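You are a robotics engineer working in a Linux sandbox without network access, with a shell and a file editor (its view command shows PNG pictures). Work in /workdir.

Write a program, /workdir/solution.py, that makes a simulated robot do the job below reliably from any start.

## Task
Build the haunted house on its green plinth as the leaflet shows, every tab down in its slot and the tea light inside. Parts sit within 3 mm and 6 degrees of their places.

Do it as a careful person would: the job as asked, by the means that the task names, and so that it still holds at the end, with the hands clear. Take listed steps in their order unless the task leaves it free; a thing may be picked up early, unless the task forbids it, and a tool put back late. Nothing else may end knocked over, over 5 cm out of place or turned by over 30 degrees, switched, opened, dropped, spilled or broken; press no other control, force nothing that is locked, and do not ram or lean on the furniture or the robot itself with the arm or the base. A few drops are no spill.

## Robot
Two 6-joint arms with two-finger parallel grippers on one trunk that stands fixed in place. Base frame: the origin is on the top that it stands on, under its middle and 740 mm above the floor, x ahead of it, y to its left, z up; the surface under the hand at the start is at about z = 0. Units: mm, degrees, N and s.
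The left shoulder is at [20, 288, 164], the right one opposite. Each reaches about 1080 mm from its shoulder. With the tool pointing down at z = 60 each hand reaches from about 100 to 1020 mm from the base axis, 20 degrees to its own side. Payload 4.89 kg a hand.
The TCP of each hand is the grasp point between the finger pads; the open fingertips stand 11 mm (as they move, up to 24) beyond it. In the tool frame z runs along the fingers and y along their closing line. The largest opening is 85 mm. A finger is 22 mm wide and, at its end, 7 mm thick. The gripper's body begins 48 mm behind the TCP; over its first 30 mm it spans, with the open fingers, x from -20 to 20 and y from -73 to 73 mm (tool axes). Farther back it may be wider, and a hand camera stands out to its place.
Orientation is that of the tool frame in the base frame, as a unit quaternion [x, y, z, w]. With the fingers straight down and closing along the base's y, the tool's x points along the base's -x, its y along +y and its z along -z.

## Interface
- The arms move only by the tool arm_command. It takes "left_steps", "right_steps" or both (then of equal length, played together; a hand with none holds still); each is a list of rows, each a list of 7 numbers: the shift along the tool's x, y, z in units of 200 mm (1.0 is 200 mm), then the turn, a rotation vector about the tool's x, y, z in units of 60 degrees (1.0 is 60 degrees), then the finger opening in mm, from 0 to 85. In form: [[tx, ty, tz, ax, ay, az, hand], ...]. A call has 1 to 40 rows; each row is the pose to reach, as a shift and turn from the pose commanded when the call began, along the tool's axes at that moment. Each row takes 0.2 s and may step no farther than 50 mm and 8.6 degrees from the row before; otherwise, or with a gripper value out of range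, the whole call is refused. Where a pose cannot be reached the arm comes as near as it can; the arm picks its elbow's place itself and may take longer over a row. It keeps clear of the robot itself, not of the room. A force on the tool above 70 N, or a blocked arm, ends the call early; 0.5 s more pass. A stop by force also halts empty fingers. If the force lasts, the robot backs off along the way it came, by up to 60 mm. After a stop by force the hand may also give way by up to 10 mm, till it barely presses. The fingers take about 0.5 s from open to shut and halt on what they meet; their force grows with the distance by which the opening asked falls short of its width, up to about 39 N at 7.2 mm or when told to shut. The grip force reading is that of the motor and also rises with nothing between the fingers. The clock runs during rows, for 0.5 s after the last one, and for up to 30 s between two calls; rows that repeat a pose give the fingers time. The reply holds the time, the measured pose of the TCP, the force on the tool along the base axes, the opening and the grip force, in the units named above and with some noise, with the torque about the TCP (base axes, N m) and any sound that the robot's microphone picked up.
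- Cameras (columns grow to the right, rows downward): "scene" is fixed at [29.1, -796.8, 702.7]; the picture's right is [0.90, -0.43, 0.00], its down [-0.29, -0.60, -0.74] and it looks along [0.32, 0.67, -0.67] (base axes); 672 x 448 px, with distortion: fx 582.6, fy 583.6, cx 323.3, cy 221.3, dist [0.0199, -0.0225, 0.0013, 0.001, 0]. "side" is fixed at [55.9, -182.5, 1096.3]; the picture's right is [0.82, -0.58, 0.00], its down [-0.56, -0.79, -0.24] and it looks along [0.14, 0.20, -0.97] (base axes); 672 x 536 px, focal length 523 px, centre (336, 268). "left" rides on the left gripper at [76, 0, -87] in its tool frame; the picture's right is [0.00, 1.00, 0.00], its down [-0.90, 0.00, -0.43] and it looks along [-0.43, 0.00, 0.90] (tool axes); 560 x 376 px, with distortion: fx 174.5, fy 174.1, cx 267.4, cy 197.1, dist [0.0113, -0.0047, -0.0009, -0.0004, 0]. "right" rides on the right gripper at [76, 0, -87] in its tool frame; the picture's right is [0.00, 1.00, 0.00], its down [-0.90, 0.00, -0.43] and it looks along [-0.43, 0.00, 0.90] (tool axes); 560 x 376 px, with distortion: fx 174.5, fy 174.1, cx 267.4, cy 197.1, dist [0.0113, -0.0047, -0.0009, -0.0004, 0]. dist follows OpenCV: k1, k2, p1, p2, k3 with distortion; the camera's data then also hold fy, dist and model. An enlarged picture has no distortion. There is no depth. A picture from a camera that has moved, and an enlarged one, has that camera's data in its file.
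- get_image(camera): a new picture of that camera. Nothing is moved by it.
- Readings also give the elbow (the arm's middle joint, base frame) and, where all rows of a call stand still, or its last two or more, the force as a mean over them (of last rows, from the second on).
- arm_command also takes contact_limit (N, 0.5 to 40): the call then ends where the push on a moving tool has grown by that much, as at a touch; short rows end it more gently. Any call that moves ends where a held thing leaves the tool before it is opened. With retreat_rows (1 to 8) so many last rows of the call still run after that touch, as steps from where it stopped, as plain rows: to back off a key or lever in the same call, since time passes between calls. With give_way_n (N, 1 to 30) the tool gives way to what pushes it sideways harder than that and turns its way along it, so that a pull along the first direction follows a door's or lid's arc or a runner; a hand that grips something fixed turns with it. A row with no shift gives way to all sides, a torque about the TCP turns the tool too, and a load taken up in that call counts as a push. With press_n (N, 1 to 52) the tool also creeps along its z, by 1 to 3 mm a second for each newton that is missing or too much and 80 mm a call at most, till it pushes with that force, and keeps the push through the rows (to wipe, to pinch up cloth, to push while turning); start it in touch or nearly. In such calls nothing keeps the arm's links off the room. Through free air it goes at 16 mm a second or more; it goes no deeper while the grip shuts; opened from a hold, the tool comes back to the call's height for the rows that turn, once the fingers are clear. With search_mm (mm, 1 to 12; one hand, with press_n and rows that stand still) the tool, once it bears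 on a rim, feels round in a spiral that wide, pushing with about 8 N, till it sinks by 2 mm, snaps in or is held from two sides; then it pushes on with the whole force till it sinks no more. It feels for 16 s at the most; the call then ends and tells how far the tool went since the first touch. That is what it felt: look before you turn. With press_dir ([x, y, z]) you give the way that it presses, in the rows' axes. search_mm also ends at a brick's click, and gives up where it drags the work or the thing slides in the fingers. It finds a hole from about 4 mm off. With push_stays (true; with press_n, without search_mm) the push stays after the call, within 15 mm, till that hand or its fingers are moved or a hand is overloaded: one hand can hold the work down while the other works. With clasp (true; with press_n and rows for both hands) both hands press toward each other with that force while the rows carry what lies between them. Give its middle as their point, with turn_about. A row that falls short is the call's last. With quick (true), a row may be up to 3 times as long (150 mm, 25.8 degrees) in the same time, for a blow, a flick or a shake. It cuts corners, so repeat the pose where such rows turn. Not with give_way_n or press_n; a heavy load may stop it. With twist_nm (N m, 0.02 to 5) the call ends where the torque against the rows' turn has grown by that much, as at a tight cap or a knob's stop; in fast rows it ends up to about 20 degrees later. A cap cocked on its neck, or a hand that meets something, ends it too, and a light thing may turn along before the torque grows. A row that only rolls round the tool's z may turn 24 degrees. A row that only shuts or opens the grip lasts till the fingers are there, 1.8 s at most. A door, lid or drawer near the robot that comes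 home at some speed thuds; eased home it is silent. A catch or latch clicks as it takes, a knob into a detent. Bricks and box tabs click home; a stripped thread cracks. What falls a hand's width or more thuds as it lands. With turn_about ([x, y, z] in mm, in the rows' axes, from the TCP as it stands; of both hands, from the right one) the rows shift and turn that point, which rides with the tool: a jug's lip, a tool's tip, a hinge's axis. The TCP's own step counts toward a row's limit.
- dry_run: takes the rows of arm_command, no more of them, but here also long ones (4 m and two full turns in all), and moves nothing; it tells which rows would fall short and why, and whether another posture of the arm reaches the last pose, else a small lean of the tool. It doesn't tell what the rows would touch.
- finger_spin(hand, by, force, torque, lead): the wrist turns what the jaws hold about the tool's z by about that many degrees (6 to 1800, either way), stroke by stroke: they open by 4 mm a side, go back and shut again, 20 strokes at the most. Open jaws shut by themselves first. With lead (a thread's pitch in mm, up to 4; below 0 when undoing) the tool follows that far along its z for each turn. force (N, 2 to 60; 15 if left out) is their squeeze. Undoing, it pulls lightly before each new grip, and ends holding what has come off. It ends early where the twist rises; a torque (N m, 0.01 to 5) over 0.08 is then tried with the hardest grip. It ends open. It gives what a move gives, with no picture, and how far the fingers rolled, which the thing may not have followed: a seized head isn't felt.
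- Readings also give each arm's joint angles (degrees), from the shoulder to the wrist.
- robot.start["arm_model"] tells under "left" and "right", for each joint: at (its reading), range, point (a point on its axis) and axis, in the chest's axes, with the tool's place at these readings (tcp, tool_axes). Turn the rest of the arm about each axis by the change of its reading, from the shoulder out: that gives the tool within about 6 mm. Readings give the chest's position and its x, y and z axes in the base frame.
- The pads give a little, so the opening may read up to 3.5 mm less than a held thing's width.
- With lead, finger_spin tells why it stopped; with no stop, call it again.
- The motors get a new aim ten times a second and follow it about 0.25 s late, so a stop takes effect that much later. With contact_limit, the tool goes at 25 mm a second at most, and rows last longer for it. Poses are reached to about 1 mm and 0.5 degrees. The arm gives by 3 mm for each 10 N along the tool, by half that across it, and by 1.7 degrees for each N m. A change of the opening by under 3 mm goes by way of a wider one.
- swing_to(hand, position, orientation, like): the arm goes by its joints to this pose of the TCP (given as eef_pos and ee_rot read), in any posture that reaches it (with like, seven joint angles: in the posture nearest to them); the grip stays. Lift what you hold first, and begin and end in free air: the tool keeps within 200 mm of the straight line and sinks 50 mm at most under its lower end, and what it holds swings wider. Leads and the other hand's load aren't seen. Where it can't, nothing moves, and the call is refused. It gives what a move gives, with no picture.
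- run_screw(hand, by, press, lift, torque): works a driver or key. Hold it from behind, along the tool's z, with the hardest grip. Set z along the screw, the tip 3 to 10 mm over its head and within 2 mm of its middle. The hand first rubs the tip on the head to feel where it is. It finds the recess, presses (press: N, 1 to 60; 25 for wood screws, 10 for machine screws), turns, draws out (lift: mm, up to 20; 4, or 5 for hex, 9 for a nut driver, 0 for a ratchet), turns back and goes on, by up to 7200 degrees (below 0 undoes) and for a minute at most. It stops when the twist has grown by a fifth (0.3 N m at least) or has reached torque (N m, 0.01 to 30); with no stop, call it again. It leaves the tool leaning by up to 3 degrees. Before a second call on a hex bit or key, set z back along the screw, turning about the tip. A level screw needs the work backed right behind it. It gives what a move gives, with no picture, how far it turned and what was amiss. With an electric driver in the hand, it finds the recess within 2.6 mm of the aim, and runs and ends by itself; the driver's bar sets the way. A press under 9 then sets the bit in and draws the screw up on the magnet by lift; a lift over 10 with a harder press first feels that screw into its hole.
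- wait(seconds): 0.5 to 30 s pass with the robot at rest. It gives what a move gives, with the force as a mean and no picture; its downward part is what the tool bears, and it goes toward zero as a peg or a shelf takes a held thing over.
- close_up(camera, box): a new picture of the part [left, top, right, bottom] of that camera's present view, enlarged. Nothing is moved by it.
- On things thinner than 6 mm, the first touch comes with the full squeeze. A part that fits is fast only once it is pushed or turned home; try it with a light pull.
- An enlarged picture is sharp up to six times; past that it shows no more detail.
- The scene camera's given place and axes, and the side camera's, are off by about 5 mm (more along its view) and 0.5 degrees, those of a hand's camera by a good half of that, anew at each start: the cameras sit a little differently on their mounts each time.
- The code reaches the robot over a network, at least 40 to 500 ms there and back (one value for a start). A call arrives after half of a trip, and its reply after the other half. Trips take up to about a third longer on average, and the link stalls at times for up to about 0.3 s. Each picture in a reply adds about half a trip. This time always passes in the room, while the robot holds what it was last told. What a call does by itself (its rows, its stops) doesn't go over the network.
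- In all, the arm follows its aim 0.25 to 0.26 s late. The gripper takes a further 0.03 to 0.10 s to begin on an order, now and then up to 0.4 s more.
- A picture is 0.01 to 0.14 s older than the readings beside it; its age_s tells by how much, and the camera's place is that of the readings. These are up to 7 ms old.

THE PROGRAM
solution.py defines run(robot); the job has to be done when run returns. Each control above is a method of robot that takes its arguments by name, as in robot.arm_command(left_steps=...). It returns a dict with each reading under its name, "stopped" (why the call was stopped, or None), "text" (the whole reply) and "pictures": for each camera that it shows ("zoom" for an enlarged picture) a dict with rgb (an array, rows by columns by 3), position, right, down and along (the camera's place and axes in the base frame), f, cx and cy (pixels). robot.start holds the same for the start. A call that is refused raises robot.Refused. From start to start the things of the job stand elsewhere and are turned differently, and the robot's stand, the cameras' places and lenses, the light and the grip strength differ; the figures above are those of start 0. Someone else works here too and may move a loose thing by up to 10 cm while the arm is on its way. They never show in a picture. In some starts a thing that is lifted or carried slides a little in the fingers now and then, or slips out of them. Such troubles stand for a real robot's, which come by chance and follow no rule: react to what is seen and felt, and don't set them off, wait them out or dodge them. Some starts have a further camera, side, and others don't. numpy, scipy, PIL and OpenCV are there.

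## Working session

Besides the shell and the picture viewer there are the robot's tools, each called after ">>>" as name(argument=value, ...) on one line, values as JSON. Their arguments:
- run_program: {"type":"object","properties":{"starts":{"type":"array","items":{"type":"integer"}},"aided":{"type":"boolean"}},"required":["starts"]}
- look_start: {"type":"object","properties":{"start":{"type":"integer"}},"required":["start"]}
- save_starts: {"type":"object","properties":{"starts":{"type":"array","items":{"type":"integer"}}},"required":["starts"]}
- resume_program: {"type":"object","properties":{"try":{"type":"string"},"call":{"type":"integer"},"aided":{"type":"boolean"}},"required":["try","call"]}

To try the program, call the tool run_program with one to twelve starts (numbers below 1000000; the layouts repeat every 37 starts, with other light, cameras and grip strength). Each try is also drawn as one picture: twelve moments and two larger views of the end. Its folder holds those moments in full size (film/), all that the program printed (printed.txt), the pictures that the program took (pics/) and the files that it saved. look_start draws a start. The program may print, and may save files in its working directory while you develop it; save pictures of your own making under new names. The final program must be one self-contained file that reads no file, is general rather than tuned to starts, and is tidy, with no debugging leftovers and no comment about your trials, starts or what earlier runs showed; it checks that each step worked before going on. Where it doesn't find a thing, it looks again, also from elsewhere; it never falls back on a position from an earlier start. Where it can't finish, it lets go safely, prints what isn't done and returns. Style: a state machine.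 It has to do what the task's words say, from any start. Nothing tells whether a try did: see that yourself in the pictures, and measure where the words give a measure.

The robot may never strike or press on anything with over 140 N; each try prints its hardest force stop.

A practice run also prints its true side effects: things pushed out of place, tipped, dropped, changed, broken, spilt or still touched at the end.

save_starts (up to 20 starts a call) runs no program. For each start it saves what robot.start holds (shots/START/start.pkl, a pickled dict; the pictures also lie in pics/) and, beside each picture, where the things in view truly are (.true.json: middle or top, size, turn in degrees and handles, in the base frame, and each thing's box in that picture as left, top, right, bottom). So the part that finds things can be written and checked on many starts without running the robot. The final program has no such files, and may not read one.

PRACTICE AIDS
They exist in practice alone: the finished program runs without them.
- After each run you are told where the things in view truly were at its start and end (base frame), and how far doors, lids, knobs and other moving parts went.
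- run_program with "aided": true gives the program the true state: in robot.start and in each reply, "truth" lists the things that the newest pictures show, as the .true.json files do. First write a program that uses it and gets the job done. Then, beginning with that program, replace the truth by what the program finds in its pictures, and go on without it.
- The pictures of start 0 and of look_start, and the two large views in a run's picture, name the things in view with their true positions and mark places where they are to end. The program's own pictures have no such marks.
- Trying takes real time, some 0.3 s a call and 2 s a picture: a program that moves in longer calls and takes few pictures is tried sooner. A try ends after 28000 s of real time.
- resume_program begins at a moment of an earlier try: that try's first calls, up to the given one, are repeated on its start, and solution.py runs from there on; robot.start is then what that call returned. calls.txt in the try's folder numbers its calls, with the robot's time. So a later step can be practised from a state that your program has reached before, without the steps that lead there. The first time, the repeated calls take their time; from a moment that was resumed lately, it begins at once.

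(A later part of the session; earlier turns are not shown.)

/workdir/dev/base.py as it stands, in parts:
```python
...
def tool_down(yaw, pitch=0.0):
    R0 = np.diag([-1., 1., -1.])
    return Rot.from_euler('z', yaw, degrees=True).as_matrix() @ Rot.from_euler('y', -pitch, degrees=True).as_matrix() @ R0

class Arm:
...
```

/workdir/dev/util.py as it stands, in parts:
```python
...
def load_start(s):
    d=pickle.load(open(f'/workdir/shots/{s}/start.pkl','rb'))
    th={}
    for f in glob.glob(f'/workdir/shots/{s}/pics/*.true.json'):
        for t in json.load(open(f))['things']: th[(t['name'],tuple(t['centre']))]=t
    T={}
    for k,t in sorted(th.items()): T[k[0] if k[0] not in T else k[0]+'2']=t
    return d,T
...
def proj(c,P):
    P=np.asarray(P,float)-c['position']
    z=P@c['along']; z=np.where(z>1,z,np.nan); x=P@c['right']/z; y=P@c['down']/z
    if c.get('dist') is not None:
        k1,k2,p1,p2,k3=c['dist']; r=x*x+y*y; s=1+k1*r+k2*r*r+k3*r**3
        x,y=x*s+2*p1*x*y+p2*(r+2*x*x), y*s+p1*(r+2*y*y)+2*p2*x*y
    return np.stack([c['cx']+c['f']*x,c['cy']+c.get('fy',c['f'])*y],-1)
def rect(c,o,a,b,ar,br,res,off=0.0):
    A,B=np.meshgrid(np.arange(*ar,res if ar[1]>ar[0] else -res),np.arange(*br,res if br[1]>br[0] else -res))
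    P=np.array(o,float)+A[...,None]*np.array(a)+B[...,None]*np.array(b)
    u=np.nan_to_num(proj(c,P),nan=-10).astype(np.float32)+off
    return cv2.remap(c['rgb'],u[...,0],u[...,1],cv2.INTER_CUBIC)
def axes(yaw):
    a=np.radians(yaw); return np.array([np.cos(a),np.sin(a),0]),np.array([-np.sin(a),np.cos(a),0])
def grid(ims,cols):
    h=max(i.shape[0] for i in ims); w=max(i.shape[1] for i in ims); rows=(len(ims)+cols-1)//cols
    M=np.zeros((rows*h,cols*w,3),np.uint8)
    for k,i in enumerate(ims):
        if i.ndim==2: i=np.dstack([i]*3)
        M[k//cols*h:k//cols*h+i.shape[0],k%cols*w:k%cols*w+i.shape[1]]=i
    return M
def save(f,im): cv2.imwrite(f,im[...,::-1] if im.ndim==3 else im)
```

>>> run_program(starts=[3])

```text
start 3: the program ran to its end; ended at 41 s after 31 calls; force stops 0; side effects: none; picture: runs/007_start3/film.png
truly, at the start (base frame, mm): house plinth middle [309.0, -37.0, 15.0], turned -76.0 degrees; back gable middle [310.0, 350.0, 67.0], turned -90.0 degrees; side wall middle [236.0, 350.0, 44.0], turned -90.0 degrees; door gable middle [310.0, 230.0, 67.0], turned -90.0 degrees; bare tree middle [310.0, -365.0, 54.0], turned -90.0 degrees; ghost figure middle [310.0, -448.0, 41.0], turned -90.0 degrees; gravestone middle [236.0, -450.0, 32.0], turned -90.0 degrees; picket fence middle [236.0, -368.0, 27.0], turned -90.0 degrees; side wall middle [236.0, 230.0, 44.0], turned -90.0 degrees; battery tea light middle [164.0, -92.0, 18.0], turned 12.0 degrees; house roof middle [273.0, -245.0, 56.0], turned -90.0 degrees; purple t-shirt middle [482.0, -455.0, 36.0], its own corners (two of the hem, then the upper outer ends) [[483.0, -375.0, 2.0], [493.0, -447.0, 2.0], [390.0, -502.0, 1.0], [565.0, -400.0, 1.0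]], the middle of its top edge [469.0, -537.0, 5.0], 19% lying open; haunted house leaflet middle [599.0, -10.0, 133.0], turned -83.0 degrees; figure holder middle [273.0, -330.0, 8.0], turned -90.0 degrees; orange t-shirt middle [478.0, 375.0, 36.0], its own corners (two of the hem, then the upper outer ends) [[477.0, 296.0, 2.0], [467.0, 368.0, 2.0], [570.0, 422.0, 1.0], [395.0, 320.0, 1.0]], the middle of its top edge [491.0, 457.0, 5.0], 20% lying open; wall holder middle [273.0, 250.0, 8.0], turned -90.0 degrees
truly, at the end (base frame, mm): house plinth middle [309.0, -37.0, 15.0], turned -76.0 degrees; back gable middle [310.0, 350.0, 67.0], turned -90.0 degrees; side wall middle [236.0, 350.0, 44.0], turned -90.0 degrees; door gable middle [310.0, 230.0, 67.0], turned -90.0 degrees; bare tree middle [310.0, -365.0, 54.0], turned -90.0 degrees; ghost figure middle [310.0, -448.0, 41.0], turned -90.0 degrees; gravestone middle [236.0, -450.0, 32.0], turned -90.0 degrees; picket fence middle [236.0, -368.0, 27.0], turned -90.0 degrees; side wall middle [236.0, 230.0, 44.0], turned -90.0 degrees; battery tea light middle [164.0, -92.0, 18.0], turned 12.0 degrees; house roof middle [273.0, -245.0, 56.0], turned -90.0 degrees; figure holder middle [273.0, -330.0, 8.0], turned -90.0 degrees; wall holder middle [273.0, 250.0, 8.0], turned -90.0 degrees; orange t-shirt middle [478.0, 375.0, 36.0], its own corners (two of the hem, then the upper outer ends) [[477.0, 296.0, 2.0], [467.0, 368.0, 2.0], [570.0, 422.0, 1.0], [395.0, 320.0, 1.0]], the middle of its top edge [491.0, 457.0, 5.0], 20% lying open; purple t-shirt middle [482.0, -455.0, 36.0], its own corners (two of the hem, then the upper outer ends) [[483.0, -375.0, 2.0], [493.0, -447.0, 2.0], [390.0, -502.0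, 1.0], [565.0, -400.0, 1.0]], the middle of its top edge [469.0, -537.0, 5.0], 19% lying open
0.] err [-0.6  0.4 -0.1] [-0.05  0.1   0.05] F [-0.3, 1.0, -0.2] op 85.4 None 30.7
left to [300. -20. 100.] err [-0.9 -1.4  0.3] [-0.05  0.1   0.05] F [0.7, -0.1, 0.0] op 85.4 None 31.7
left to [300. -20.  80.] err [1.2 0.9 1. ] [-0.05  0.1   0.05] F [-1.0, -0.3, -0.1] op 85.4 None 33.1
left to [300. -20. 250.] err [-5.8 -1.6 -1.8] [ 0.45 -0.42  0.05] F [0.3, -0.5, -0.4] op 85.4 None 34.5
left to [236. 350. 250.] err [ 3.4  0.  -1.2] [-0.08  0.24 -0.  ] F [0.0, 0.7, 0.3] op 30.0 None 37.1
{'stopped': None, 'text': "left hand would fall short: row 10, 11, 12, 13, 14, 15, 16, 17 (row 10: the arm would meet the robot's body; short by 4.0 mm and 0.0 degrees; no clear posture reaches the last pose from here; it does with the tool turned by [0.0, 15.0, 0.0] degrees about the base axes)", 'left hand would fall short': "row 10, 11, 12, 13, 14, 15, 16, 17 (row 10: the arm would meet the robot's body; short by 4.0 mm and 0.0 degrees; no clear posture reaches the last pose from here; it does with the tool turned by [0.0, 15.0, 0.0] degrees about the base axes)", 'pictures': {}}
left hand would fall short: row 15, 16, 17, 18, 19, 20, 21, 22, 23 (row 15: the arm would meet the robot's body; short by 9.0 mm and 10.0 degrees; no clear posture reaches the last pose from here; it does with the tool turned by [0.0, 15.0, 0.0] degrees about the base axes)
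right to [ 236. -368.  250.] err [0.5 2.6 0.6] [-0.08  0.08  0.32] F [0.3, -0.5, -0.3] op 30.3 None 40.2
right hand would fall short: row 8, 9, 10, 11, 12, 13, 14, 15, 16, 17, 18, 19, 20, 21 (row 8: the arm would meet the robot's body; short by 5.0 mm and 0.0 degrees; no clear posture reaches the last pose from here; it does with the tool turned by [-11.0, 11.0, 0.0] degrees about the base axes)
right hand would fall short: row 8, 9, 10, 11, 12, 13, 14, 15, 16, 17, 18, 19, 20, 21, 22 (row 8: the arm would meet the robot's body; short by 7.0 mm and 0.0 degrees; no clear posture reaches the last pose from here; it does with the tool turned by [-15.0, 0.0, 0.0] degrees about the base axes)
right hand would fall short: row 15, 16, 17 (row 15: the arm would meet the other arm; short by 41.0 mm and 0.0 degrees; no clear posture reaches the last pose from here; it does with the tool turned by [0.0, 30.0, 0.0] degrees about the base axes)
left hand would fall short: row 3, 4, 5, 6, 7, 8, 9, 10, 11, 12, 13 (row 3: the arm would meet the robot's body; short by 6.0 mm and 0.0 degrees; no clear posture reaches the last pose from here)
```

```bash
cd /workdir; d=$(ls -d runs/* | tail -1); head -c 3500 $d/printed.txt
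```

```text
left to [330.  60. 250.] err [ 0.9 -1.3  1.8] [ 0.   -0.23  0.11] F [0.5, 0.8, 0.2] op 85.4 None 1.8
left to [330.  60. 250.] err [ 0.3  0.5 -1.2] [0. 0. 0.] F [-0.6, -0.6, -0.5] op 85.4 None 2.6
left to [330.  60. 250.] err [-0.6  0.4  0.1] [0.   0.   0.11] F [0.4, -0.1, -0.8] op 85.4 None 3.4
left to [330.  60. 250.] err [0.2 0.6 0. ] [ 0.    0.   -0.46] F [-0.2, -0.2, 0.1] op 85.4 None 4.2
left to [330.  60. 250.] err [-0.1  0.5 -0.1] [0.   0.   0.11] F [0.0, -0.9, -0.7] op 85.4 None 5.1
[329.9, 60.5, 249.9] [330  60 250]
left to [310. 350. 200.] err [-0.5  0.4 -2. ] [-0.08  0.24 -0.  ] F [0.0, -0.1, -0.3] op 85.4 None 10.7
left to [310. 350. 200.] err [ 0.5 -0.5 -0.2] [0.24 0.24 0.08] F [0.1, 0.5, 0.2] op 85.4 None 11.5
left to [310. 350. 200.] err [-0.4  0.3 -0.1] [-0.4  -0.24  0.08] F [0.2, -0.1, 0.5] op 85.4 None 12.3
left to [310. 350. 200.] err [-0.5  0.3  1. ] [ 0.16 -0.32  0.08] F [0.1, -0.6, -0.7] op 85.4 None 13.1
left to [310. 350. 200.] err [ 0.7 -0.5 -0.3] [ 0.16  0.16 -0.4 ] F [0.5, 0.9, 0.7] op 85.4 None 14.0
[310.3, 349.5, 199.7] [310 350 200]
left to [300. -20. 120.] err [1.3 0.7 2.1] [-0.05  0.1   0.16] F [0.0, 0.3, -0.6] op 85.4 None 19.7
left to [300. -20. 120.] err [ 0.4 -1.3 -1.8] [-0.05  0.1   0.16] F [1.1, 0.5, -0.7] op 85.4 None 21.3
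left to [300. -20. 120.] err [-1.5  0.6  0.8] [-0.05  0.1   0.16] F [0.3, 0.3, -0.4] op 85.4 None 22.1
left to [300. -20. 120.] err [-0.6 -0.5 -0.2] [-0.05  0.1  -0.46] F [-0.4, 0.8, -0.2] op 85.4 None 23.1
left to [300. -20. 120.] err [-0.6 -0.5 -0.2] [-0.06 -0.41  0.05] F [-1.0, -0.1, 0.3] op 85.4 None 23.9
[300.7, -20.4, 119.8] [300 -20 120]
left to [300. -20. 100.] err [ 2.9 -0.1  1.3] [-0.05  0.1   0.05] F [0.5, 0.1, -0.2] op 85.4 None 27.9
left to [300. -20.  80.] err [-0.6  0.4 -0.1] [-0.05  0.1   0.05] F [-0.3, 1.0, -0.2] op 85.4 None 30.7
left to [300. -20. 100.] err [-0.9 -1.4  0.3] [-0.05  0.1   0.05] F [0.7, -0.1, 0.0] op 85.4 None 31.7
left to [300. -20.  80.] err [1.2 0.9 1. ] [-0.05  0.1   0.05] F [-1.0, -0.3, -0.1] op 85.4 None 33.1
left to [300. -20. 250.] err [-5.8 -1.6 -1.8] [ 0.45 -0.42  0.05] F [0.3, -0.5, -0.4] op 85.4 None 34.5
left to [236. 350. 250.] err [ 3.4  0.  -1.2] [-0.08  0.24 -0.  ] F [0.0, 0.7, 0.3] op 30.0 None 37.1
{'stopped': None, 'text': "left hand would fall short: row 10, 11, 12, 13, 14, 15, 16, 17 (row 10: the arm would meet the robot's body; short by 4.0 mm and 0.0 degrees; no clear posture reaches the last pose from here; it does with the tool turned by [0.0, 15.0, 0.0] degrees about the base axes)", 'left hand would fall short': "row 10, 11, 12, 13, 14, 15, 16, 17 (row 10: the arm would meet the robot's body; short by 4.0 mm and 0.0 degrees; no clear posture reaches the last pose from here; it does with the tool turned by [0.0, 15.0, 0.0] degrees about the base axes)", 'pictures': {}}
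left hand would fall short: row 15, 16, 17, 18, 19, 20, 21, 22, 23 (row 15: the arm would meet the robot's body; short by 9.0 mm and 10.0 degrees; no clear posture reaches the last pose from here; it does with the tool turned by [0.0, 15.0, 0.0] degrees about the base axes)
right to [ 236. -368.  250.] err [0.5 2.6 0.6] [-0.08  0.08  0.32] F [0.3, -0.5, -0.3] op 30.3 None 40.2
right hand would fall short: row 8, 9, 10, 11, 12, 13, 14, 15, 16, 17, 18, 19, 20, 21 (row 8: the arm would meet the robot's body; short by 5.0 mm and 0.0 degrees; no clear posture reaches the last pose from here; it does with the tool turned by [-11.0, 11.0, 0.0] degrees about the 
```

```bash
cd /workdir; cat > /tmp/a.py <<'E'
import sys; sys.path.insert(0,'dev')
from util import *
from scipy.spatial.transform import Rotation as Rot
np.set_printoptions(precision=3,suppress=True)
log=pickle.load(open('runs/006_start3/cal.pkl','rb'))
a,b=axes(-76)
ims=[]
for n,r,c in log[:12]:
    R=Rot.from_quat(r[n+'_ee_rot']).as_matrix(); p=np.array(r[n+'_eef_pos'])
    print(n,R.T@(c['position']-p),R.T@c['along'],R.T@c['right'],c['f'],c['cx'],c['cy'])
for n,r,c in [log[0],log[3]]:
    im=rect(c,[309,-37,24],a,b,(-115,115),(90,-90),0.25)
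    for x in range(-110,111,10): cv2.line(im,((x+115)*4,0),((x+115)*4,10 if x%50 else 20),(255,0,0))
    for y in range(-80,81,10): cv2.line(im,(0,(90-y)*4),(10 if y%50 else 20,(90-y)*4),(255,0,0))
    ims.append(im)
save('/tmp/m.png',grid(ims,2))
E
python3 /tmp/a.py
```

```text
left [ 75.599   0.551 -87.2  ] [-0.431 -0.     0.902] [-0.  1.  0.] 354.2 280.5 359.1
left [ 76.602   0.689 -87.078] [-0.432  0.002  0.902] [ 0.     1.    -0.002] 287.7 277.6 324.1
left [ 77.373   0.252 -87.077] [-0.43   0.001  0.903] [ 0.001  1.    -0.001] 360.1 280.5 363.0
left [ 76.825  -0.7   -87.354] [-0.429  0.001  0.903] [ 0.001  1.    -0.   ] 313.1 278.5 344.9
left [ 76.834   0.7   -87.149] [-0.43  -0.     0.903] [-0.001  1.    -0.   ] 364.1 281.6 367.1
left [ 75.396   0.526 -87.261] [-0.432 -0.003  0.902] [-0.003  1.     0.002] 314.7 282.0 341.1
right [ 75.973   1.373 -86.646] [-0.432  0.001  0.902] [ 0.001  1.    -0.   ] 358.2 284.5 363.1
right [ 75.155   0.068 -87.12 ] [-0.431 -0.002  0.903] [0.    1.    0.002] 286.8 283.5 322.9
right [ 75.38   -1.124 -86.569] [-0.431  0.     0.903] [0.001 1.    0.   ] 356.0 280.5 363.1
right [ 76.622  -1.454 -86.749] [-0.429 -0.     0.903] [0. 1. 0.] 314.6 278.5 346.5
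right [ 75.016  -0.25  -86.866] [-0.431 -0.001  0.902] [0.    1.    0.001] 363.8 280.5 366.9
right [ 77.003   1.253 -86.939] [-0.431  0.002  0.902] [ 0.001  1.    -0.001] 314.7 282.9 344.7
```

View /tmp/m.png

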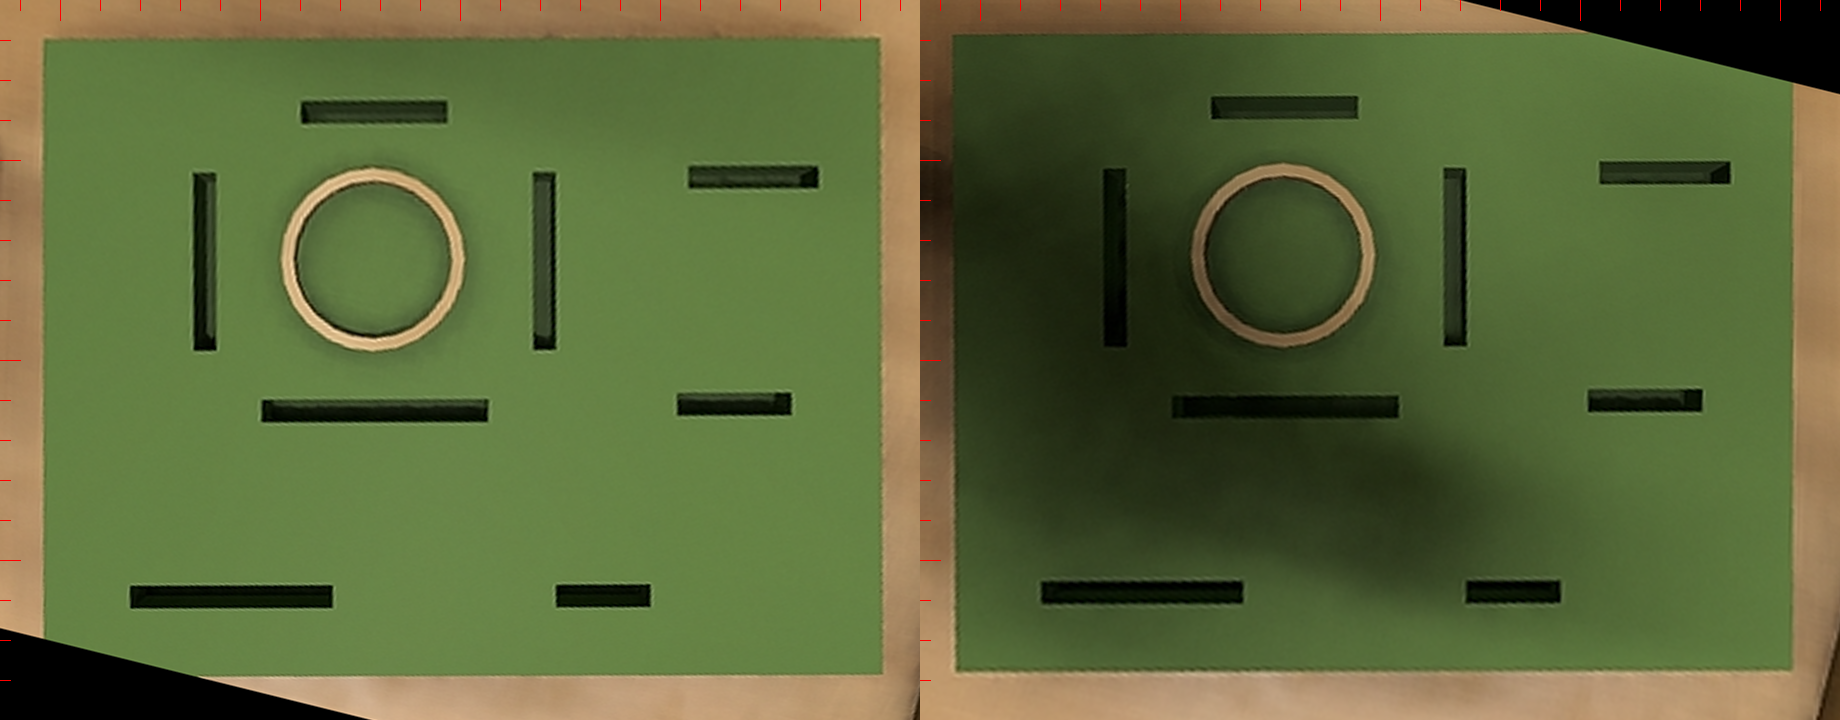

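```bash
cd /workdir; cat > dev/e5.py <<'E'
def run(robot):
    L = Arm(robot,'left')
    st={'p':L.p.copy(),'R':L.R.copy()}
    def show(tag,r):
        p=np.array(r['left_eef_pos']); R=Rot.from_quat(r['left_ee_rot']).as_matrix()
        print(tag,r['time_s'],p-st['p'],Rot.from_matrix(R@st['R'].T).as_rotvec(degrees=True),r['left_joint angles'])
    def mv(p,yaw,step=45,hold=0,**kw):
        L.p,L.R=st['p'],st['R']
        rows=L.rows(np.array(p,float),tool_down(yaw),85,step); rows+=[rows[-1]]*hold
        r=robot.arm_command(left_steps=rows,**kw); st['p']=np.array(p,float); st['R']=tool_down(yaw); show('move %s'%p,r)
    def w(n,t=0.5):
        for k in range(n): show('   wait',robot.wait(seconds=t))
    mv([330,0,250],0); w(6); w(2,3)
    mv([330,0,100],0); w(6)
    mv([330,0,250],0); w(4)
    mv([330,0,100],0,hold=10); w(4)
    for k in range(6): mv([330+.3*(k+1),0,100],0)
    w(2)
    for k in range(6): mv([331.8-.3*(k+1),0,100],0)
    w(2)
    for k in range(6): mv([330,0,100-2*(k+1)],0)
    w(3)
    mv([330,0,70],0,step=2); w(4)
    mv([330,0,100],0); w(2)
    mv([330,0,70],0,contact_limit=5); w(4)
E
cat dev/base.py dev/e5.py > solution.py
```

```text
(no output)
```

>>> run_program(starts=[3], aided=true)

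```text
start 3: the program ran to its end; ended at 76 s after 64 calls; force stops 0; side effects: none; picture: runs/008_start3/film.png
truly, at the start (base frame, mm): house plinth middle [309.0, -37.0, 15.0], turned -76.0 degrees; back gable middle [310.0, 350.0, 67.0], turned -90.0 degrees; side wall middle [236.0, 350.0, 44.0], turned -90.0 degrees; door gable middle [310.0, 230.0, 67.0], turned -90.0 degrees; bare tree middle [310.0, -365.0, 54.0], turned -90.0 degrees; ghost figure middle [310.0, -448.0, 41.0], turned -90.0 degrees; gravestone middle [236.0, -450.0, 32.0], turned -90.0 degrees; picket fence middle [236.0, -368.0, 27.0], turned -90.0 degrees; side wall middle [236.0, 230.0, 44.0], turned -90.0 degrees; battery tea light middle [164.0, -92.0, 18.0], turned 12.0 degrees; house roof middle [273.0, -245.0, 56.0], turned -90.0 degrees; purple t-shirt middle [482.0, -455.0, 36.0], its own corners (two of the hem, then the upper outer ends) [[483.0, -375.0, 2.0], [493.0, -447.0, 2.0], [390.0, -502.0, 1.0], [565.0, -400.0, 1.0]], the middle of its top edge [469.0, -537.0, 5.0], 19% lying open; haunted house leaflet middle [599.0, -10.0, 133.0], turned -83.0 degrees; figure holder middle [273.0, -330.0, 8.0], turned -90.0 degrees; orange t-shirt middle [478.0, 375.0, 36.0], its own corners (two of the hem, then the upper outer ends) [[477.0, 296.0, 2.0], [467.0, 368.0, 2.0], [570.0, 422.0, 1.0], [395.0, 320.0, 1.0]], the middle of its top edge [491.0, 457.0, 5.0], 20% lying open; wall holder middle [273.0, 250.0, 8.0], turned -90.0 degrees
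truly, at the end (base frame, mm): house plinth middle [309.0, -37.0, 15.0], turned -76.0 degrees; back gable middle [310.0, 350.0, 67.0], turned -90.0 degrees; side wall middle [236.0, 350.0, 44.0], turned -90.0 degrees; door gable middle [310.0, 230.0, 67.0], turned -90.0 degrees; bare tree middle [310.0, -365.0, 54.0], turned -90.0 degrees; ghost figure middle [310.0, -448.0, 41.0], turned -90.0 degrees; gravestone middle [236.0, -450.0, 32.0], turned -90.0 degrees; picket fence middle [236.0, -368.0, 27.0], turned -90.0 degrees; side wall middle [236.0, 230.0, 44.0], turned -90.0 degrees; battery tea light middle [164.0, -92.0, 18.0], turned 12.0 degrees; house roof middle [273.0, -245.0, 56.0], turned -90.0 degrees; purple t-shirt middle [482.0, -455.0, 36.0], its own corners (two of the hem, then the upper outer ends) [[483.0, -375.0, 2.0], [493.0, -447.0, 2.0], [390.0, -502.0, 1.0], [565.0, -400.0, 1.0]], the middle of its top edge [469.0, -537.0, 5.0], 19% lying open; haunted house leaflet middle [599.0, -10.0, 133.0], turned -83.0 degrees; wall holder middle [273.0, 250.0, 8.0], turned -90.0 degrees; figure holder middle [273.0, -330.0, 8.0], turned -90.0 degrees; orange t-shirt middle [478.0, 375.0, 36.0], its own corners (two of the hem, then the upper outer ends) [[477.0, 296.0, 2.0], [467.0, 368.0, 2.0], [570.0, 422.0, 1.0], [395.0, 320.0, 1.0]], the middle of its top edge [491.0, 457.0, 5.0], 20% lying open
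2, 128.1, 90.0, 41.7]
move [330.3, 0, 100] 48.8 [-0.7 -0.1 -0.9] [0.   0.   0.11] [41.7, 9.8, 0.0, 118.3, 128.1, 90.0, 41.8]
move [330.0, 0, 100] 49.6 [ 0.6 -0.1  0.1] [0.   0.   0.11] [41.7, 9.8, 0.0, 118.1, 127.9, 90.0, 41.7]
   wait 50.7 [ 0.6 -0.1  0.1] [0.   0.   0.11] [41.7, 9.8, 0.0, 118.1, 127.9, 90.0, 41.7]
   wait 51.8 [ 0.6 -0.1  0.1] [0.   0.   0.11] [41.7, 9.8, 0.0, 118.1, 127.9, 90.0, 41.7]
move [330, 0, 98] 52.6 [-0.5 -0.1  1.1] [0.   0.   0.11] [41.7, 9.8, 0.0, 118.3, 128.1, 90.0, 41.8]
move [330, 0, 96] 53.4 [-0.5 -0.8  0.7] [0.   0.   0.11] [41.8, 10.1, 0.0, 118.4, 128.5, 90.0, 41.9]
move [330, 0, 94] 54.2 [-0.4 -0.8  1.2] [0.   0.   0.11] [41.8, 10.2, 0.0, 118.5, 128.7, 90.0, 41.9]
move [330, 0, 92] 55.0 [-0.5 -0.9  0.3] [0.   0.   0.11] [41.8, 10.5, 0.0, 118.6, 129.2, 90.0, 41.9]
move [330, 0, 90] 55.8 [ 0.6 -0.8  1.2] [0.   0.   0.11] [41.7, 10.7, 0.0, 118.6, 129.3, 90.0, 41.8]
move [330, 0, 88] 56.6 [ 0.5 -0.3  0.5] [0.   0.   0.11] [41.7, 10.9, 0.0, 118.9, 129.8, 90.0, 41.7]
   wait 57.7 [ 0.5 -0.3  0.6] [0.   0.   0.11] [41.7, 10.9, 0.0, 118.9, 129.8, 90.0, 41.7]
   wait 58.8 [ 0.5 -0.3  0.6] [0.   0.   0.11] [41.7, 10.9, 0.0, 118.9, 129.8, 90.0, 41.7]
   wait 59.9 [ 0.5 -0.3  0.6] [0.   0.   0.11] [41.7, 10.9, 0.0, 118.9, 129.8, 90.0, 41.7]
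move [330, 0, 70] 62.3 [ 0.3 -0.1 -0.1] [0.   0.   0.11] [41.7, 12.8, 0.0, 120.1, 132.8, 90.0, 41.8]
   wait 63.4 [ 0.3 -0.2  0.1] [0.   0.   0.11] [41.7, 12.7, 0.0, 120.1, 132.8, 90.0, 41.8]
   wait 64.5 [ 0.3 -0.1  0.1] [0.   0.   0.11] [41.7, 12.7, 0.0, 120.1, 132.8, 90.0, 41.8]
   wait 65.6 [ 0.3 -0.1  0.1] [0.   0.   0.11] [41.7, 12.7, 0.0, 120.1, 132.8, 90.0, 41.8]
   wait 66.7 [ 0.3 -0.2  0.1] [0.   0.   0.11] [41.7, 12.7, 0.0, 120.1, 132.8, 90.0, 41.8]
move [330, 0, 100] 67.5 [-1.  -0.5 -0.2] [-0.11 -0.11  0.11] [41.8, 9.7, 0.0, 118.3, 128.1, 90.0, 41.9]
   wait 68.6 [-0.8 -0.2 -0.1] [0.   0.   0.11] [41.8, 9.7, 0.0, 118.3, 128.0, 90.0, 41.8]
   wait 69.7 [-0.8 -0.2 -0.1] [0.   0.   0.11] [41.8, 9.7, 0.0, 118.3, 128.0, 90.0, 41.8]
move [330, 0, 70] 71.5 [-0.5 -0.5 -0.1] [0.   0.   0.11] [41.8, 12.8, 0.0, 120.1, 132.8, 90.0, 41.8]
   wait 72.6 [-0.4 -0.6  0.1] [0.   0.   0.11] [41.8, 12.7, 0.0, 120.1, 132.9, 90.0, 41.8]
   wait 73.7 [-0.4 -0.6  0.1] [0.   0.   0.11] [41.8, 12.7, 0.0, 120.1, 132.9, 90.0, 41.8]
   wait 74.8 [-0.4 -0.6  0.1] [0.   0.   0.11] [41.8, 12.7, 0.0, 120.1, 132.9, 90.0, 41.8]
   wait 75.9 [-0.4 -0.6  0.1] [0.   0.   0.11] [41.8, 12.7, 0.0, 120.1, 132.9, 90.0, 41.8]
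```

```bash
cd /workdir; d=$(ls -d runs/* | tail -1); head -40 $d/printed.txt
```

```text
move [330, 0, 250] 1.9 [ 2.  -1.1  1.3] [ 0.   -0.11  0.11] [41.7, 0.4, 0.0, 103.7, 104.2, 90.1, 41.8]
   wait 3.0 [ 2.  -1.1  1.3] [0.   0.   0.11] [41.7, 0.4, 0.0, 103.8, 104.2, 90.0, 41.7]
   wait 4.1 [ 2.  -1.1  1.3] [0.   0.   0.11] [41.7, 0.4, 0.0, 103.8, 104.2, 90.0, 41.7]
   wait 5.4 [ 2.  -1.1  1.3] [0.   0.   0.11] [41.7, 0.4, 0.0, 103.8, 104.2, 90.0, 41.7]
   wait 6.5 [ 2.  -1.1  1.3] [0.   0.   0.11] [41.7, 0.4, 0.0, 103.8, 104.2, 90.0, 41.7]
   wait 7.6 [ 2.  -1.1  1.3] [0.   0.   0.11] [41.7, 0.4, 0.0, 103.8, 104.2, 90.0, 41.7]
   wait 8.7 [ 2.  -1.1  1.2] [0.   0.   0.11] [41.7, 0.4, 0.0, 103.8, 104.2, 90.0, 41.7]
   wait 12.3 [ 2.  -1.1  1.2] [0.   0.   0.11] [41.7, 0.4, 0.0, 103.8, 104.2, 90.0, 41.7]
   wait 15.9 [ 2.  -1.1  1.2] [0.   0.   0.11] [41.7, 0.4, 0.0, 103.8, 104.2, 90.0, 41.7]
move [330, 0, 100] 17.4 [ 0.2  1.4 -2.1] [0.11 0.11 0.  ] [41.6, 9.8, 0.0, 118.4, 128.1, 90.0, 41.6]
   wait 18.5 [ 0.3  1.3 -1.7] [0.   0.   0.11] [41.6, 9.7, 0.0, 118.5, 128.2, 90.0, 41.6]
   wait 19.6 [ 0.3  1.3 -1.7] [0.   0.   0.11] [41.6, 9.7, 0.0, 118.5, 128.2, 90.0, 41.6]
   wait 20.7 [ 0.3  1.3 -1.7] [0.   0.   0.11] [41.6, 9.7, 0.0, 118.5, 128.2, 90.0, 41.6]
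   wait 21.8 [ 0.3  1.3 -1.7] [0.   0.   0.11] [41.6, 9.7, 0.0, 118.5, 128.2, 90.0, 41.6]
   wait 22.9 [ 0.3  1.3 -1.7] [0.   0.   0.11] [41.6, 9.7, 0.0, 118.5, 128.2, 90.0, 41.6]
   wait 23.9 [ 0.3  1.3 -1.7] [0.   0.   0.11] [41.6, 9.7, 0.0, 118.5, 128.2, 90.0, 41.6]
move [330, 0, 250] 25.4 [ 0.4 -0.2 -2.3] [-0.11 -0.11  0.11] [41.7, 0.2, 0.0, 104.5, 104.8, 90.0, 41.7]
   wait 26.4 [ 0.6 -0.3 -2.7] [0.   0.   0.11] [41.7, 0.3, 0.0, 104.4, 104.7, 90.0, 41.7]
   wait 27.6 [ 0.6 -0.3 -2.6] [0.   0.   0.11] [41.7, 0.3, 0.0, 104.4, 104.7, 90.0, 41.7]
   wait 28.6 [ 0.6 -0.3 -2.6] [0.   0.   0.11] [41.7, 0.3, 0.0, 104.4, 104.7, 90.0, 41.7]
   wait 29.8 [ 0.6 -0.3 -2.6] [0.   0.   0.11] [41.7, 0.3, 0.0, 104.4, 104.7, 90.0, 41.7]
move [330, 0, 100] 33.2 [-0.3  1.5  0.6] [0.   0.   0.11] [41.6, 9.5, 0.0, 118.4, 127.9, 90.0, 41.6]
   wait 34.3 [-0.3  1.5  0.6] [0. 0. 0.] [41.6, 9.5, 0.0, 118.4, 127.9, 90.0, 41.6]
   wait 35.4 [-0.3  1.5  0.6] [0.   0.   0.11] [41.6, 9.5, 0.0, 118.4, 127.9, 90.0, 41.6]
   wait 36.5 [-0.3  1.5  0.6] [0. 0. 0.] [41.6, 9.5, 0.0, 118.4, 127.9, 90.0, 41.6]
   wait 37.7 [-0.3  1.5  0.6] [0.   0.   0.11] [41.6, 9.5, 0.0, 118.4, 127.9, 90.0, 41.6]
move [330.3, 0, 100] 38.5 [0.3 0.5 0.5] [0.   0.   0.11] [41.6, 9.6, 0.0, 118.2, 127.8, 90.0, 41.7]
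move [330.6, 0, 100] 39.3 [0.1 0.5 0.5] [0.   0.   0.11] [41.6, 9.6, 0.0, 118.2, 127.8, 90.0, 41.7]
move [330.9, 0, 100] 40.1 [-0.2  0.5  0.5] [0.   0.   0.11] [41.6, 9.6, 0.0, 118.2, 127.8, 90.0, 41.7]
move [331.2, 0, 100] 40.9 [ 0.6  0.3 -0.5] [0.   0.   0.11] [41.5, 9.8, 0.0, 118.2, 128.0, 90.0, 41.6]
move [331.5, 0, 100] 41.7 [ 0.2  0.3 -0.5] [0.   0.   0.11] [41.5, 9.8, 0.0, 118.2, 128.0, 90.0, 41.6]
move [331.8, 0, 100] 42.5 [-0.1  0.3 -0.5] [0.   0.   0.11] [41.5, 9.8, 0.0, 118.2, 128.0, 90.0, 41.6]
   wait 43.6 [ 0.   0.3 -0.5] [0.   0.   0.11] [41.5, 9.8, 0.0, 118.2, 128.0, 90.0, 41.6]
   wait 44.7 [-0.1  0.3 -0.5] [0.   0.   0.11] [41.5, 9.8, 0.0, 118.2, 128.0, 90.0, 41.6]
move [331.5, 0, 100] 45.5 [ 0.2  0.3 -0.5] [0.   0.   0.11] [41.5, 9.8, 0.0, 118.2, 128.0, 90.0, 41.6]
move [331.2, 0, 100] 46.3 [ 0.4 -0.6 -1.5] [0.   0.   0.11] [41.6, 10.0, 0.0, 118.1, 128.1, 90.0, 41.7]
move [330.90000000000003, 0, 100] 47.1 [-0.2 -0.1 -1. ] [0.   0.   0.11] [41.7, 9.9, 0.0, 118.2, 128.1, 90.0, 41.7]
move [330.6, 0, 100] 48.0 [ 0.1 -0.1 -1. ] [0.   0.   0.11] [41.7, 9.9, 0.0, 118.2, 128.1, 90.0, 41.7]
move [330.3, 0, 100] 48.8 [-0.7 -0.1 -0.9] [0.   0.   0.11] [41.7, 9.8, 0.0, 118.3, 128.1, 90.0, 41.8]
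move [330.0, 0, 100] 49.6 [ 0.6 -0.1  0.1] [0.   0.   0.11] [41.7, 9.8, 0.0, 118.1, 127.9, 90.0, 41.7]
```

```bash
cd /workdir; cat > /tmp/b.py <<'E'
import sys; sys.path.insert(0,'dev')
from util import *
from scipy.spatial.transform import Rotation as Rot
from scipy.optimize import least_squares
from scipy.ndimage import map_coordinates, gaussian_filter
np.set_printoptions(precision=3,suppress=True,linewidth=150)
for s in range(0,37,6):
    d,T=load_start(s)
    for n in ('left','right'):
        c=d['pictures'][n]; R=Rot.from_quat(d[n+'_ee_rot']).as_matrix()
        print(s,n,R.T@(c['position']-d[n+'_eef_pos']),R.T@c['along'],c['f'],c['cx'],c['cy'],c['dist'])
log=pickle.load(open('runs/006_start3/cal.pkl','rb'))[:12]
S=np.array([[-22,61.2,36.5,5.5],[-64.5,24,5.5,44.5],[20.5,24,5.5,44.5],[-22,-13.4,56.5,5.5],[73,45,32.5,5.5],[68,-12,28.5,5.5],[-57.6,-60,50.5,5.5],[35.4,-60,23.5,5.5],[0,0,210,160]])
def pts(S):
    P=[];N=[];pol=[]
    for i,(x,y,w,h) in enumerate(S):
        for nx,ny in ((1,0),(-1,0),(0,1),(0,-1)):
            L0=(S0[i][3] if nx else S0[i][2]); m=max(2,int(L0/4))
            for t in np.linspace(-L0/2+1.8,L0/2-1.8,m):
                P.append([x+nx*w/2+(0 if nx else t),y+ny*h/2+(0 if ny else t),0]);N.append([nx,ny,0]);pol.append(1 if i<8 else -1)
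    return np.array(P),np.array(N,float),np.array(pol)
S0=S.copy()
def cam(c,dl,off):
    R=np.c_[c['right'],c['down'],c['along']]; U,_,V=np.linalg.svd(R); R=U@V
    R2=R@Rot.from_rotvec(dl[3:6],degrees=True).as_matrix()
    return dict(c,position=c['position']+R@dl[:3],right=R2[:,0],down=R2[:,1],along=R2[:,2],cx=c['cx']+off,cy=c['cy']+off,f=c['f']*(1+dl[6]/100))
def unpack(x):
    S=S0.copy(); S[:8]+=x[19:].reshape(8,4); return x[:4],{'left':x[4:11],'right':x[11:18]},x[18],S
def world(pose,P,v=False):
    a,b=axes(pose[2]); return P@np.array([a,b,[0,0,1]])+(0 if v else np.array([pose[0],pose[1],pose[3]]))
x=np.zeros(19+32); x[:4]=[309,-37,-76,24]
for it,rg in enumerate((6,3,2,2)):
    pose,dl,off,S=unpack(x); P,N,pol=pts(S); obs=[]
    for n,r,c in log:
        cc=cam(c,dl[n],off); W=world(pose,P); u=proj(cc,W); t=world(pose,np.c_[-N[:,1],N[:,0],N[:,2]],True)
        tt=proj(cc,W+t*.1)-u; tt/=np.linalg.norm(tt,axis=1)[:,None]; nn=np.c_[tt[:,1],-tt[:,0]]
        nn*=np.sign(((proj(cc,W+world(pose,N,True)*.1)-u)*nn).sum(1))[:,None]
        f=c['rgb'].astype(np.float32); G=f[...,1]; gr=G-np.maximum(f[...,0],f[...,2])*0.9
        s=np.arange(-rg,rg+.01,.25); Q=u[:,None]+s[None,:,None]*nn[:,None]
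        def samp(I,o): 
            q=Q+o*nn[:,None]; return map_coordinates(gaussian_filter(I,.6),[q[...,1],q[...,0]],order=3,mode='nearest')
        g=np.where(pol[:,None]>0,samp(G,.5)-samp(G,-.5),samp(gr,-.5)-samp(gr,.5))
        k=g.argmax(1); ok=(k>0)&(k<len(s)-1)&(g.max(1)>4)&(u>4).all(1)&(u[:,0]<555)&(u[:,1]<370); k=np.clip(k,1,len(s)-2); i=np.arange(len(k))
        a,b,cq=g[i,k-1],g[i,k],g[i,k+1]; d=s[k]+.25*.5*(a-cq)/(a-2*b+cq-1e-9)
        ok&=pol>0 if it>5 else True
        obs.append((u+d[:,None]*nn,nn,ok))
    def res(x,split=False):
        pose,dl,off,S=unpack(x); P,_,_=pts(S); W=world(pose,P); o=[]
        for (n,r,c),(q,nn,ok) in zip(log,obs): o.append((((proj(cam(c,dl[n],off),W)-q)*nn).sum(1))[ok])
        return o if split else np.concatenate(o+[x[19:]*.05])
    x=least_squares(res,x,loss='soft_l1',f_scale=.2).x
    print(it,[round(float(np.median(abs(o))),2) for o in res(x,True)])
pose,dl,off,S=unpack(x); print(pose,dl,off); print(S)
# per-view plinth pose with calibration fixed
P,_,_=pts(S)
for (n,r,c),(q,nn,ok) in zip(log,obs):
    cc=cam(c,dl[n],off)
    print(n,least_squares(lambda p:(((proj(cc,world(p,P))-q)*nn).sum(1))[ok],pose,loss='soft_l1',f_scale=.2).x-pose)
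E
time python3 /tmp/b.py
```

```text
0 left [ 75.7    -0.049 -87.2  ] [-0.43  -0.002  0.903] 174.5 267.4 197.1 [ 0.011 -0.005 -0.001 -0.     0.   ]
0 right [ 75.299   0.377 -86.701] [-0.43  -0.002  0.903] 174.5 267.4 197.1 [ 0.011 -0.005 -0.001 -0.     0.   ]
6 left [ 75.9   0.6 -87.4] [-0.43   0.001  0.903] 174.5 267.4 197.1 [ 0.011 -0.005 -0.001 -0.     0.   ]
6 right [ 75.9   0.9 -86.9] [-0.43   0.001  0.903] 174.5 267.4 197.1 [ 0.011 -0.005 -0.001 -0.     0.   ]
12 left [ 75.6  -0.3 -86.9] [-0.431  0.001  0.902] 174.5 267.4 197.1 [ 0.011 -0.005 -0.001 -0.     0.   ]
12 right [ 75.1   0.8 -87. ] [-0.431  0.001  0.902] 174.5 267.4 197.1 [ 0.011 -0.005 -0.001 -0.     0.   ]
18 left [ 77.099   0.354 -87.4  ] [-0.431 -0.002  0.903] 174.5 267.4 197.1 [ 0.011 -0.005 -0.001 -0.     0.   ]
18 right [ 77.627  -0.192 -86.855] [-0.429  0.     0.903] 174.5 267.4 197.1 [ 0.011 -0.005 -0.001 -0.     0.   ]
24 left [ 75.6   0.4 -86.9] [-0.43  -0.     0.903] 174.5 267.4 197.1 [ 0.011 -0.005 -0.001 -0.     0.   ]
24 right [ 75.8   0.8 -86.8] [-0.43  -0.     0.903] 174.5 267.4 197.1 [ 0.011 -0.005 -0.001 -0.     0.   ]
30 left [ 75.3  -0.1 -87.1] [-0.431 -0.002  0.902] 174.5 267.4 197.1 [ 0.011 -0.005 -0.001 -0.     0.   ]
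30 right [ 75.1   0.4 -86.8] [-0.432 -0.002  0.902] 174.5 267.4 197.1 [ 0.011 -0.005 -0.001 -0.     0.   ]
36 left [ 76.2  -0.5 -87. ] [-0.431 -0.     0.903] 174.5 267.4 197.1 [ 0.011 -0.005 -0.001 -0.     0.   ]
36 right [ 75.7  -0.6 -86.8] [-0.431  0.     0.902] 174.5 267.4 197.1 [ 0.011 -0.005 -0.001 -0.     0.   ]
0 [0.21, 0.29, 0.23, 0.19, 0.12, 0.14, 0.26, 0.2, 0.3, 0.44, 0.16, 0.25]
1 [0.21, 0.28, 0.27, 0.19, 0.12, 0.16, 0.27, 0.18, 0.25, 0.47, 0.17, 0.24]
2 [0.21, 0.28, 0.26, 0.2, 0.12, 0.17, 0.26, 0.18, 0.27, 0.47, 0.17, 0.25]
3 [0.21, 0.28, 0.26, 0.19, 0.12, 0.17, 0.26, 0.18, 0.27, 0.47, 0.17, 0.25]
[310.15  -35.664 -74.886  25.224] {'left': array([ 1.048, -0.56 , -1.487, -0.205,  0.29 , -0.942, -0.258]), 'right': array([ 1.627,  2.021, -5.003, -0.356, -0.212, -0.614, -0.105])} -1.2096771282784822
[[-22.08   61.553  36.596   5.604]
 [-64.563  24.033   5.672  44.548]
 [ 20.424  24.028   5.505  44.541]
 [-22.118 -13.529  56.492   5.525]
 [ 73.068  45.006  32.708   5.571]
 [ 67.927 -12.051  28.48    5.463]
 [-58.109 -60.116  50.507   5.447]
 [ 34.849 -60.134  23.31    5.405]
 [  0.      0.    210.    160.   ]]
left [ 0.142 -0.534  0.021 -0.076]
left [ 0.015 -0.492  0.046  0.097]
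left [ 0.172 -0.252  0.028 -0.093]
left [ 0.058 -0.26  -0.001  0.14 ]
left [ 0.003 -0.02   0.014 -0.139]
left [-0.041 -0.145 -0.01   0.057]
right [-0.061  0.308 -0.037 -0.221]
right [ 0.051  0.104  0.    -0.023]
right [-0.041  0.503  0.019 -0.243]
right [-0.076  0.671 -0.069 -0.304]
right [-0.125 -0.033 -0.019  0.234]
right [-0.151  0.295 -0.003 -0.081]
real	0m3.560s
user	0m5.308s
sys	0m0.169s
```

```bash
cd /workdir; cat > /tmp/c.py <<'E'
exec(open('/tmp/b.py').read().split('# per-view')[0].replace('for s in range(0,37,6)','for s in [3]'))
P,_,_=pts(np.array([[-22,61.5,36.5,5.5],[-64.5,24,5.5,44.5],[20.5,24,5.5,44.5],[-22,-13.5,56.5,5.5],[73,45,32.5,5.5],[68,-12,28.5,5.5],[-58,-60,50.5,5.5],[35,-60,23.5,5.5],[0,0,210,160]]))
M=np.array([[0,1,0],[-.9028,0,-.4302],[-.4302,0,.9028]]).T
for src in ('cam','tcp'):
 for fixoff in (None,-.5,0):
  for arm in ('left','right'):
    V=[]
    for (n,r,c),o in zip(log,obs):
        if n!=arm: continue
        c=dict(c)
        if src=='tcp':
            R=np.c_[c['right'],c['down'],c['along']]@M.T
            c['position']=np.array(r[n+'_eef_pos'])+R@[76,0,-87]
        V.append((c,o))
    def res(x,split=False):
        o=[(((proj(cam(c,np.r_[x[4:10],0],x[10] if fixoff is None else fixoff),world(x[:4],P))-q)*nn).sum(1))[ok] for c,(q,nn,ok) in V]
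        return o if split else np.concatenate(o)
    x=least_squares(res,np.r_[pose,np.zeros(7)],loss='soft_l1',f_scale=.2).x
    print(src,fixoff,arm,x,[round(float(np.median(abs(o))),2) for o in res(x,True)])
E
python3 /tmp/c.py | grep -v '^ \['
```

```text
3 left [ 75.798   0.852 -87.1  ] [-0.431 -0.     0.902] 174.5 267.4 197.1 [ 0.011 -0.005 -0.001 -0.     0.   ]
3 right [ 75.924   1.405 -86.758] [-0.43   0.001  0.903] 174.5 267.4 197.1 [ 0.011 -0.005 -0.001 -0.     0.   ]
0 [0.21, 0.29, 0.23, 0.19, 0.12, 0.14, 0.26, 0.2, 0.3, 0.44, 0.16, 0.25]
1 [0.21, 0.28, 0.27, 0.19, 0.12, 0.16, 0.27, 0.18, 0.25, 0.47, 0.17, 0.24]
2 [0.21, 0.28, 0.26, 0.2, 0.12, 0.17, 0.26, 0.18, 0.27, 0.47, 0.17, 0.25]
3 [0.21, 0.28, 0.26, 0.19, 0.12, 0.17, 0.26, 0.18, 0.27, 0.47, 0.17, 0.25]
[310.15  -35.664 -74.886  25.224] {'left': array([ 1.048, -0.56 , -1.487, -0.205,  0.29 , -0.942, -0.258]), 'right': array([ 1.627,  2.021, -5.003, -0.356, -0.212, -0.614, -0.105])} -1.2096771282784822
[[-22.08   61.553  36.596   5.604]
cam None left [310.204 -36.    -75.652  23.912   0.971  -1.144  -0.866  -0.248  -0.004  -0.212  -0.953] [0.18, 0.17, 0.15, 0.14, 0.12, 0.22]
cam None right [310.01  -35.208 -75.271  23.707   1.486   1.712  -3.886  -0.327  -0.29   -0.251  -0.945] [0.1, 0.21, 0.17, 0.21, 0.2, 0.12]
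cam -0.5 left [310.204 -36.007 -75.799  23.883   1.266  -0.89   -0.923  -0.264  -0.063  -0.092   0.   ] [0.22, 0.17, 0.15, 0.14, 0.13, 0.21]
cam -0.5 right [310.004 -35.209 -75.47   23.712   1.775   1.988  -3.958  -0.339  -0.371  -0.086   0.   ] [0.09, 0.23, 0.17, 0.2, 0.18, 0.1]
cam 0 left [310.204 -36.016 -75.976  23.874   1.588  -0.604  -1.01   -0.283  -0.135   0.056   0.   ] [0.25, 0.18, 0.16, 0.15, 0.14, 0.2]
cam 0 right [309.997 -35.21  -75.626  23.736   2.107   2.301  -4.057  -0.355  -0.433   0.039   0.   ] [0.1, 0.25, 0.18, 0.18, 0.17, 0.1]
tcp None left [309.517 -36.637 -75.376  23.551   0.945  -1.267  -0.737  -0.193   0.126  -0.458  -0.994] [0.14, 0.13, 0.16, 0.15, 0.13, 0.13]
tcp None right [309.483 -36.582 -76.361  23.709   0.974   1.371  -4.012  -0.359  -0.659   0.787  -0.828] [0.12, 0.12, 0.15, 0.22, 0.11, 0.14]
tcp -0.5 left [309.519 -36.645 -75.55   23.541   1.288  -0.973  -0.818  -0.209   0.053  -0.317   0.   ] [0.14, 0.14, 0.16, 0.14, 0.15, 0.13]
tcp -0.5 right [309.48  -36.583 -76.458  23.735   1.2     1.586  -4.088  -0.37   -0.7     0.864   0.   ] [0.12, 0.12, 0.15, 0.22, 0.11, 0.14]
tcp 0 left [309.519 -36.654 -75.753  23.53    1.628  -0.662  -0.888  -0.221  -0.031  -0.15    0.   ] [0.15, 0.16, 0.17, 0.16, 0.17, 0.13]
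tcp 0 right [309.474 -36.584 -76.614  23.765   1.53    1.909  -4.192  -0.386  -0.762   0.988   0.   ] [0.13, 0.13, 0.17, 0.21, 0.14, 0.14]
```

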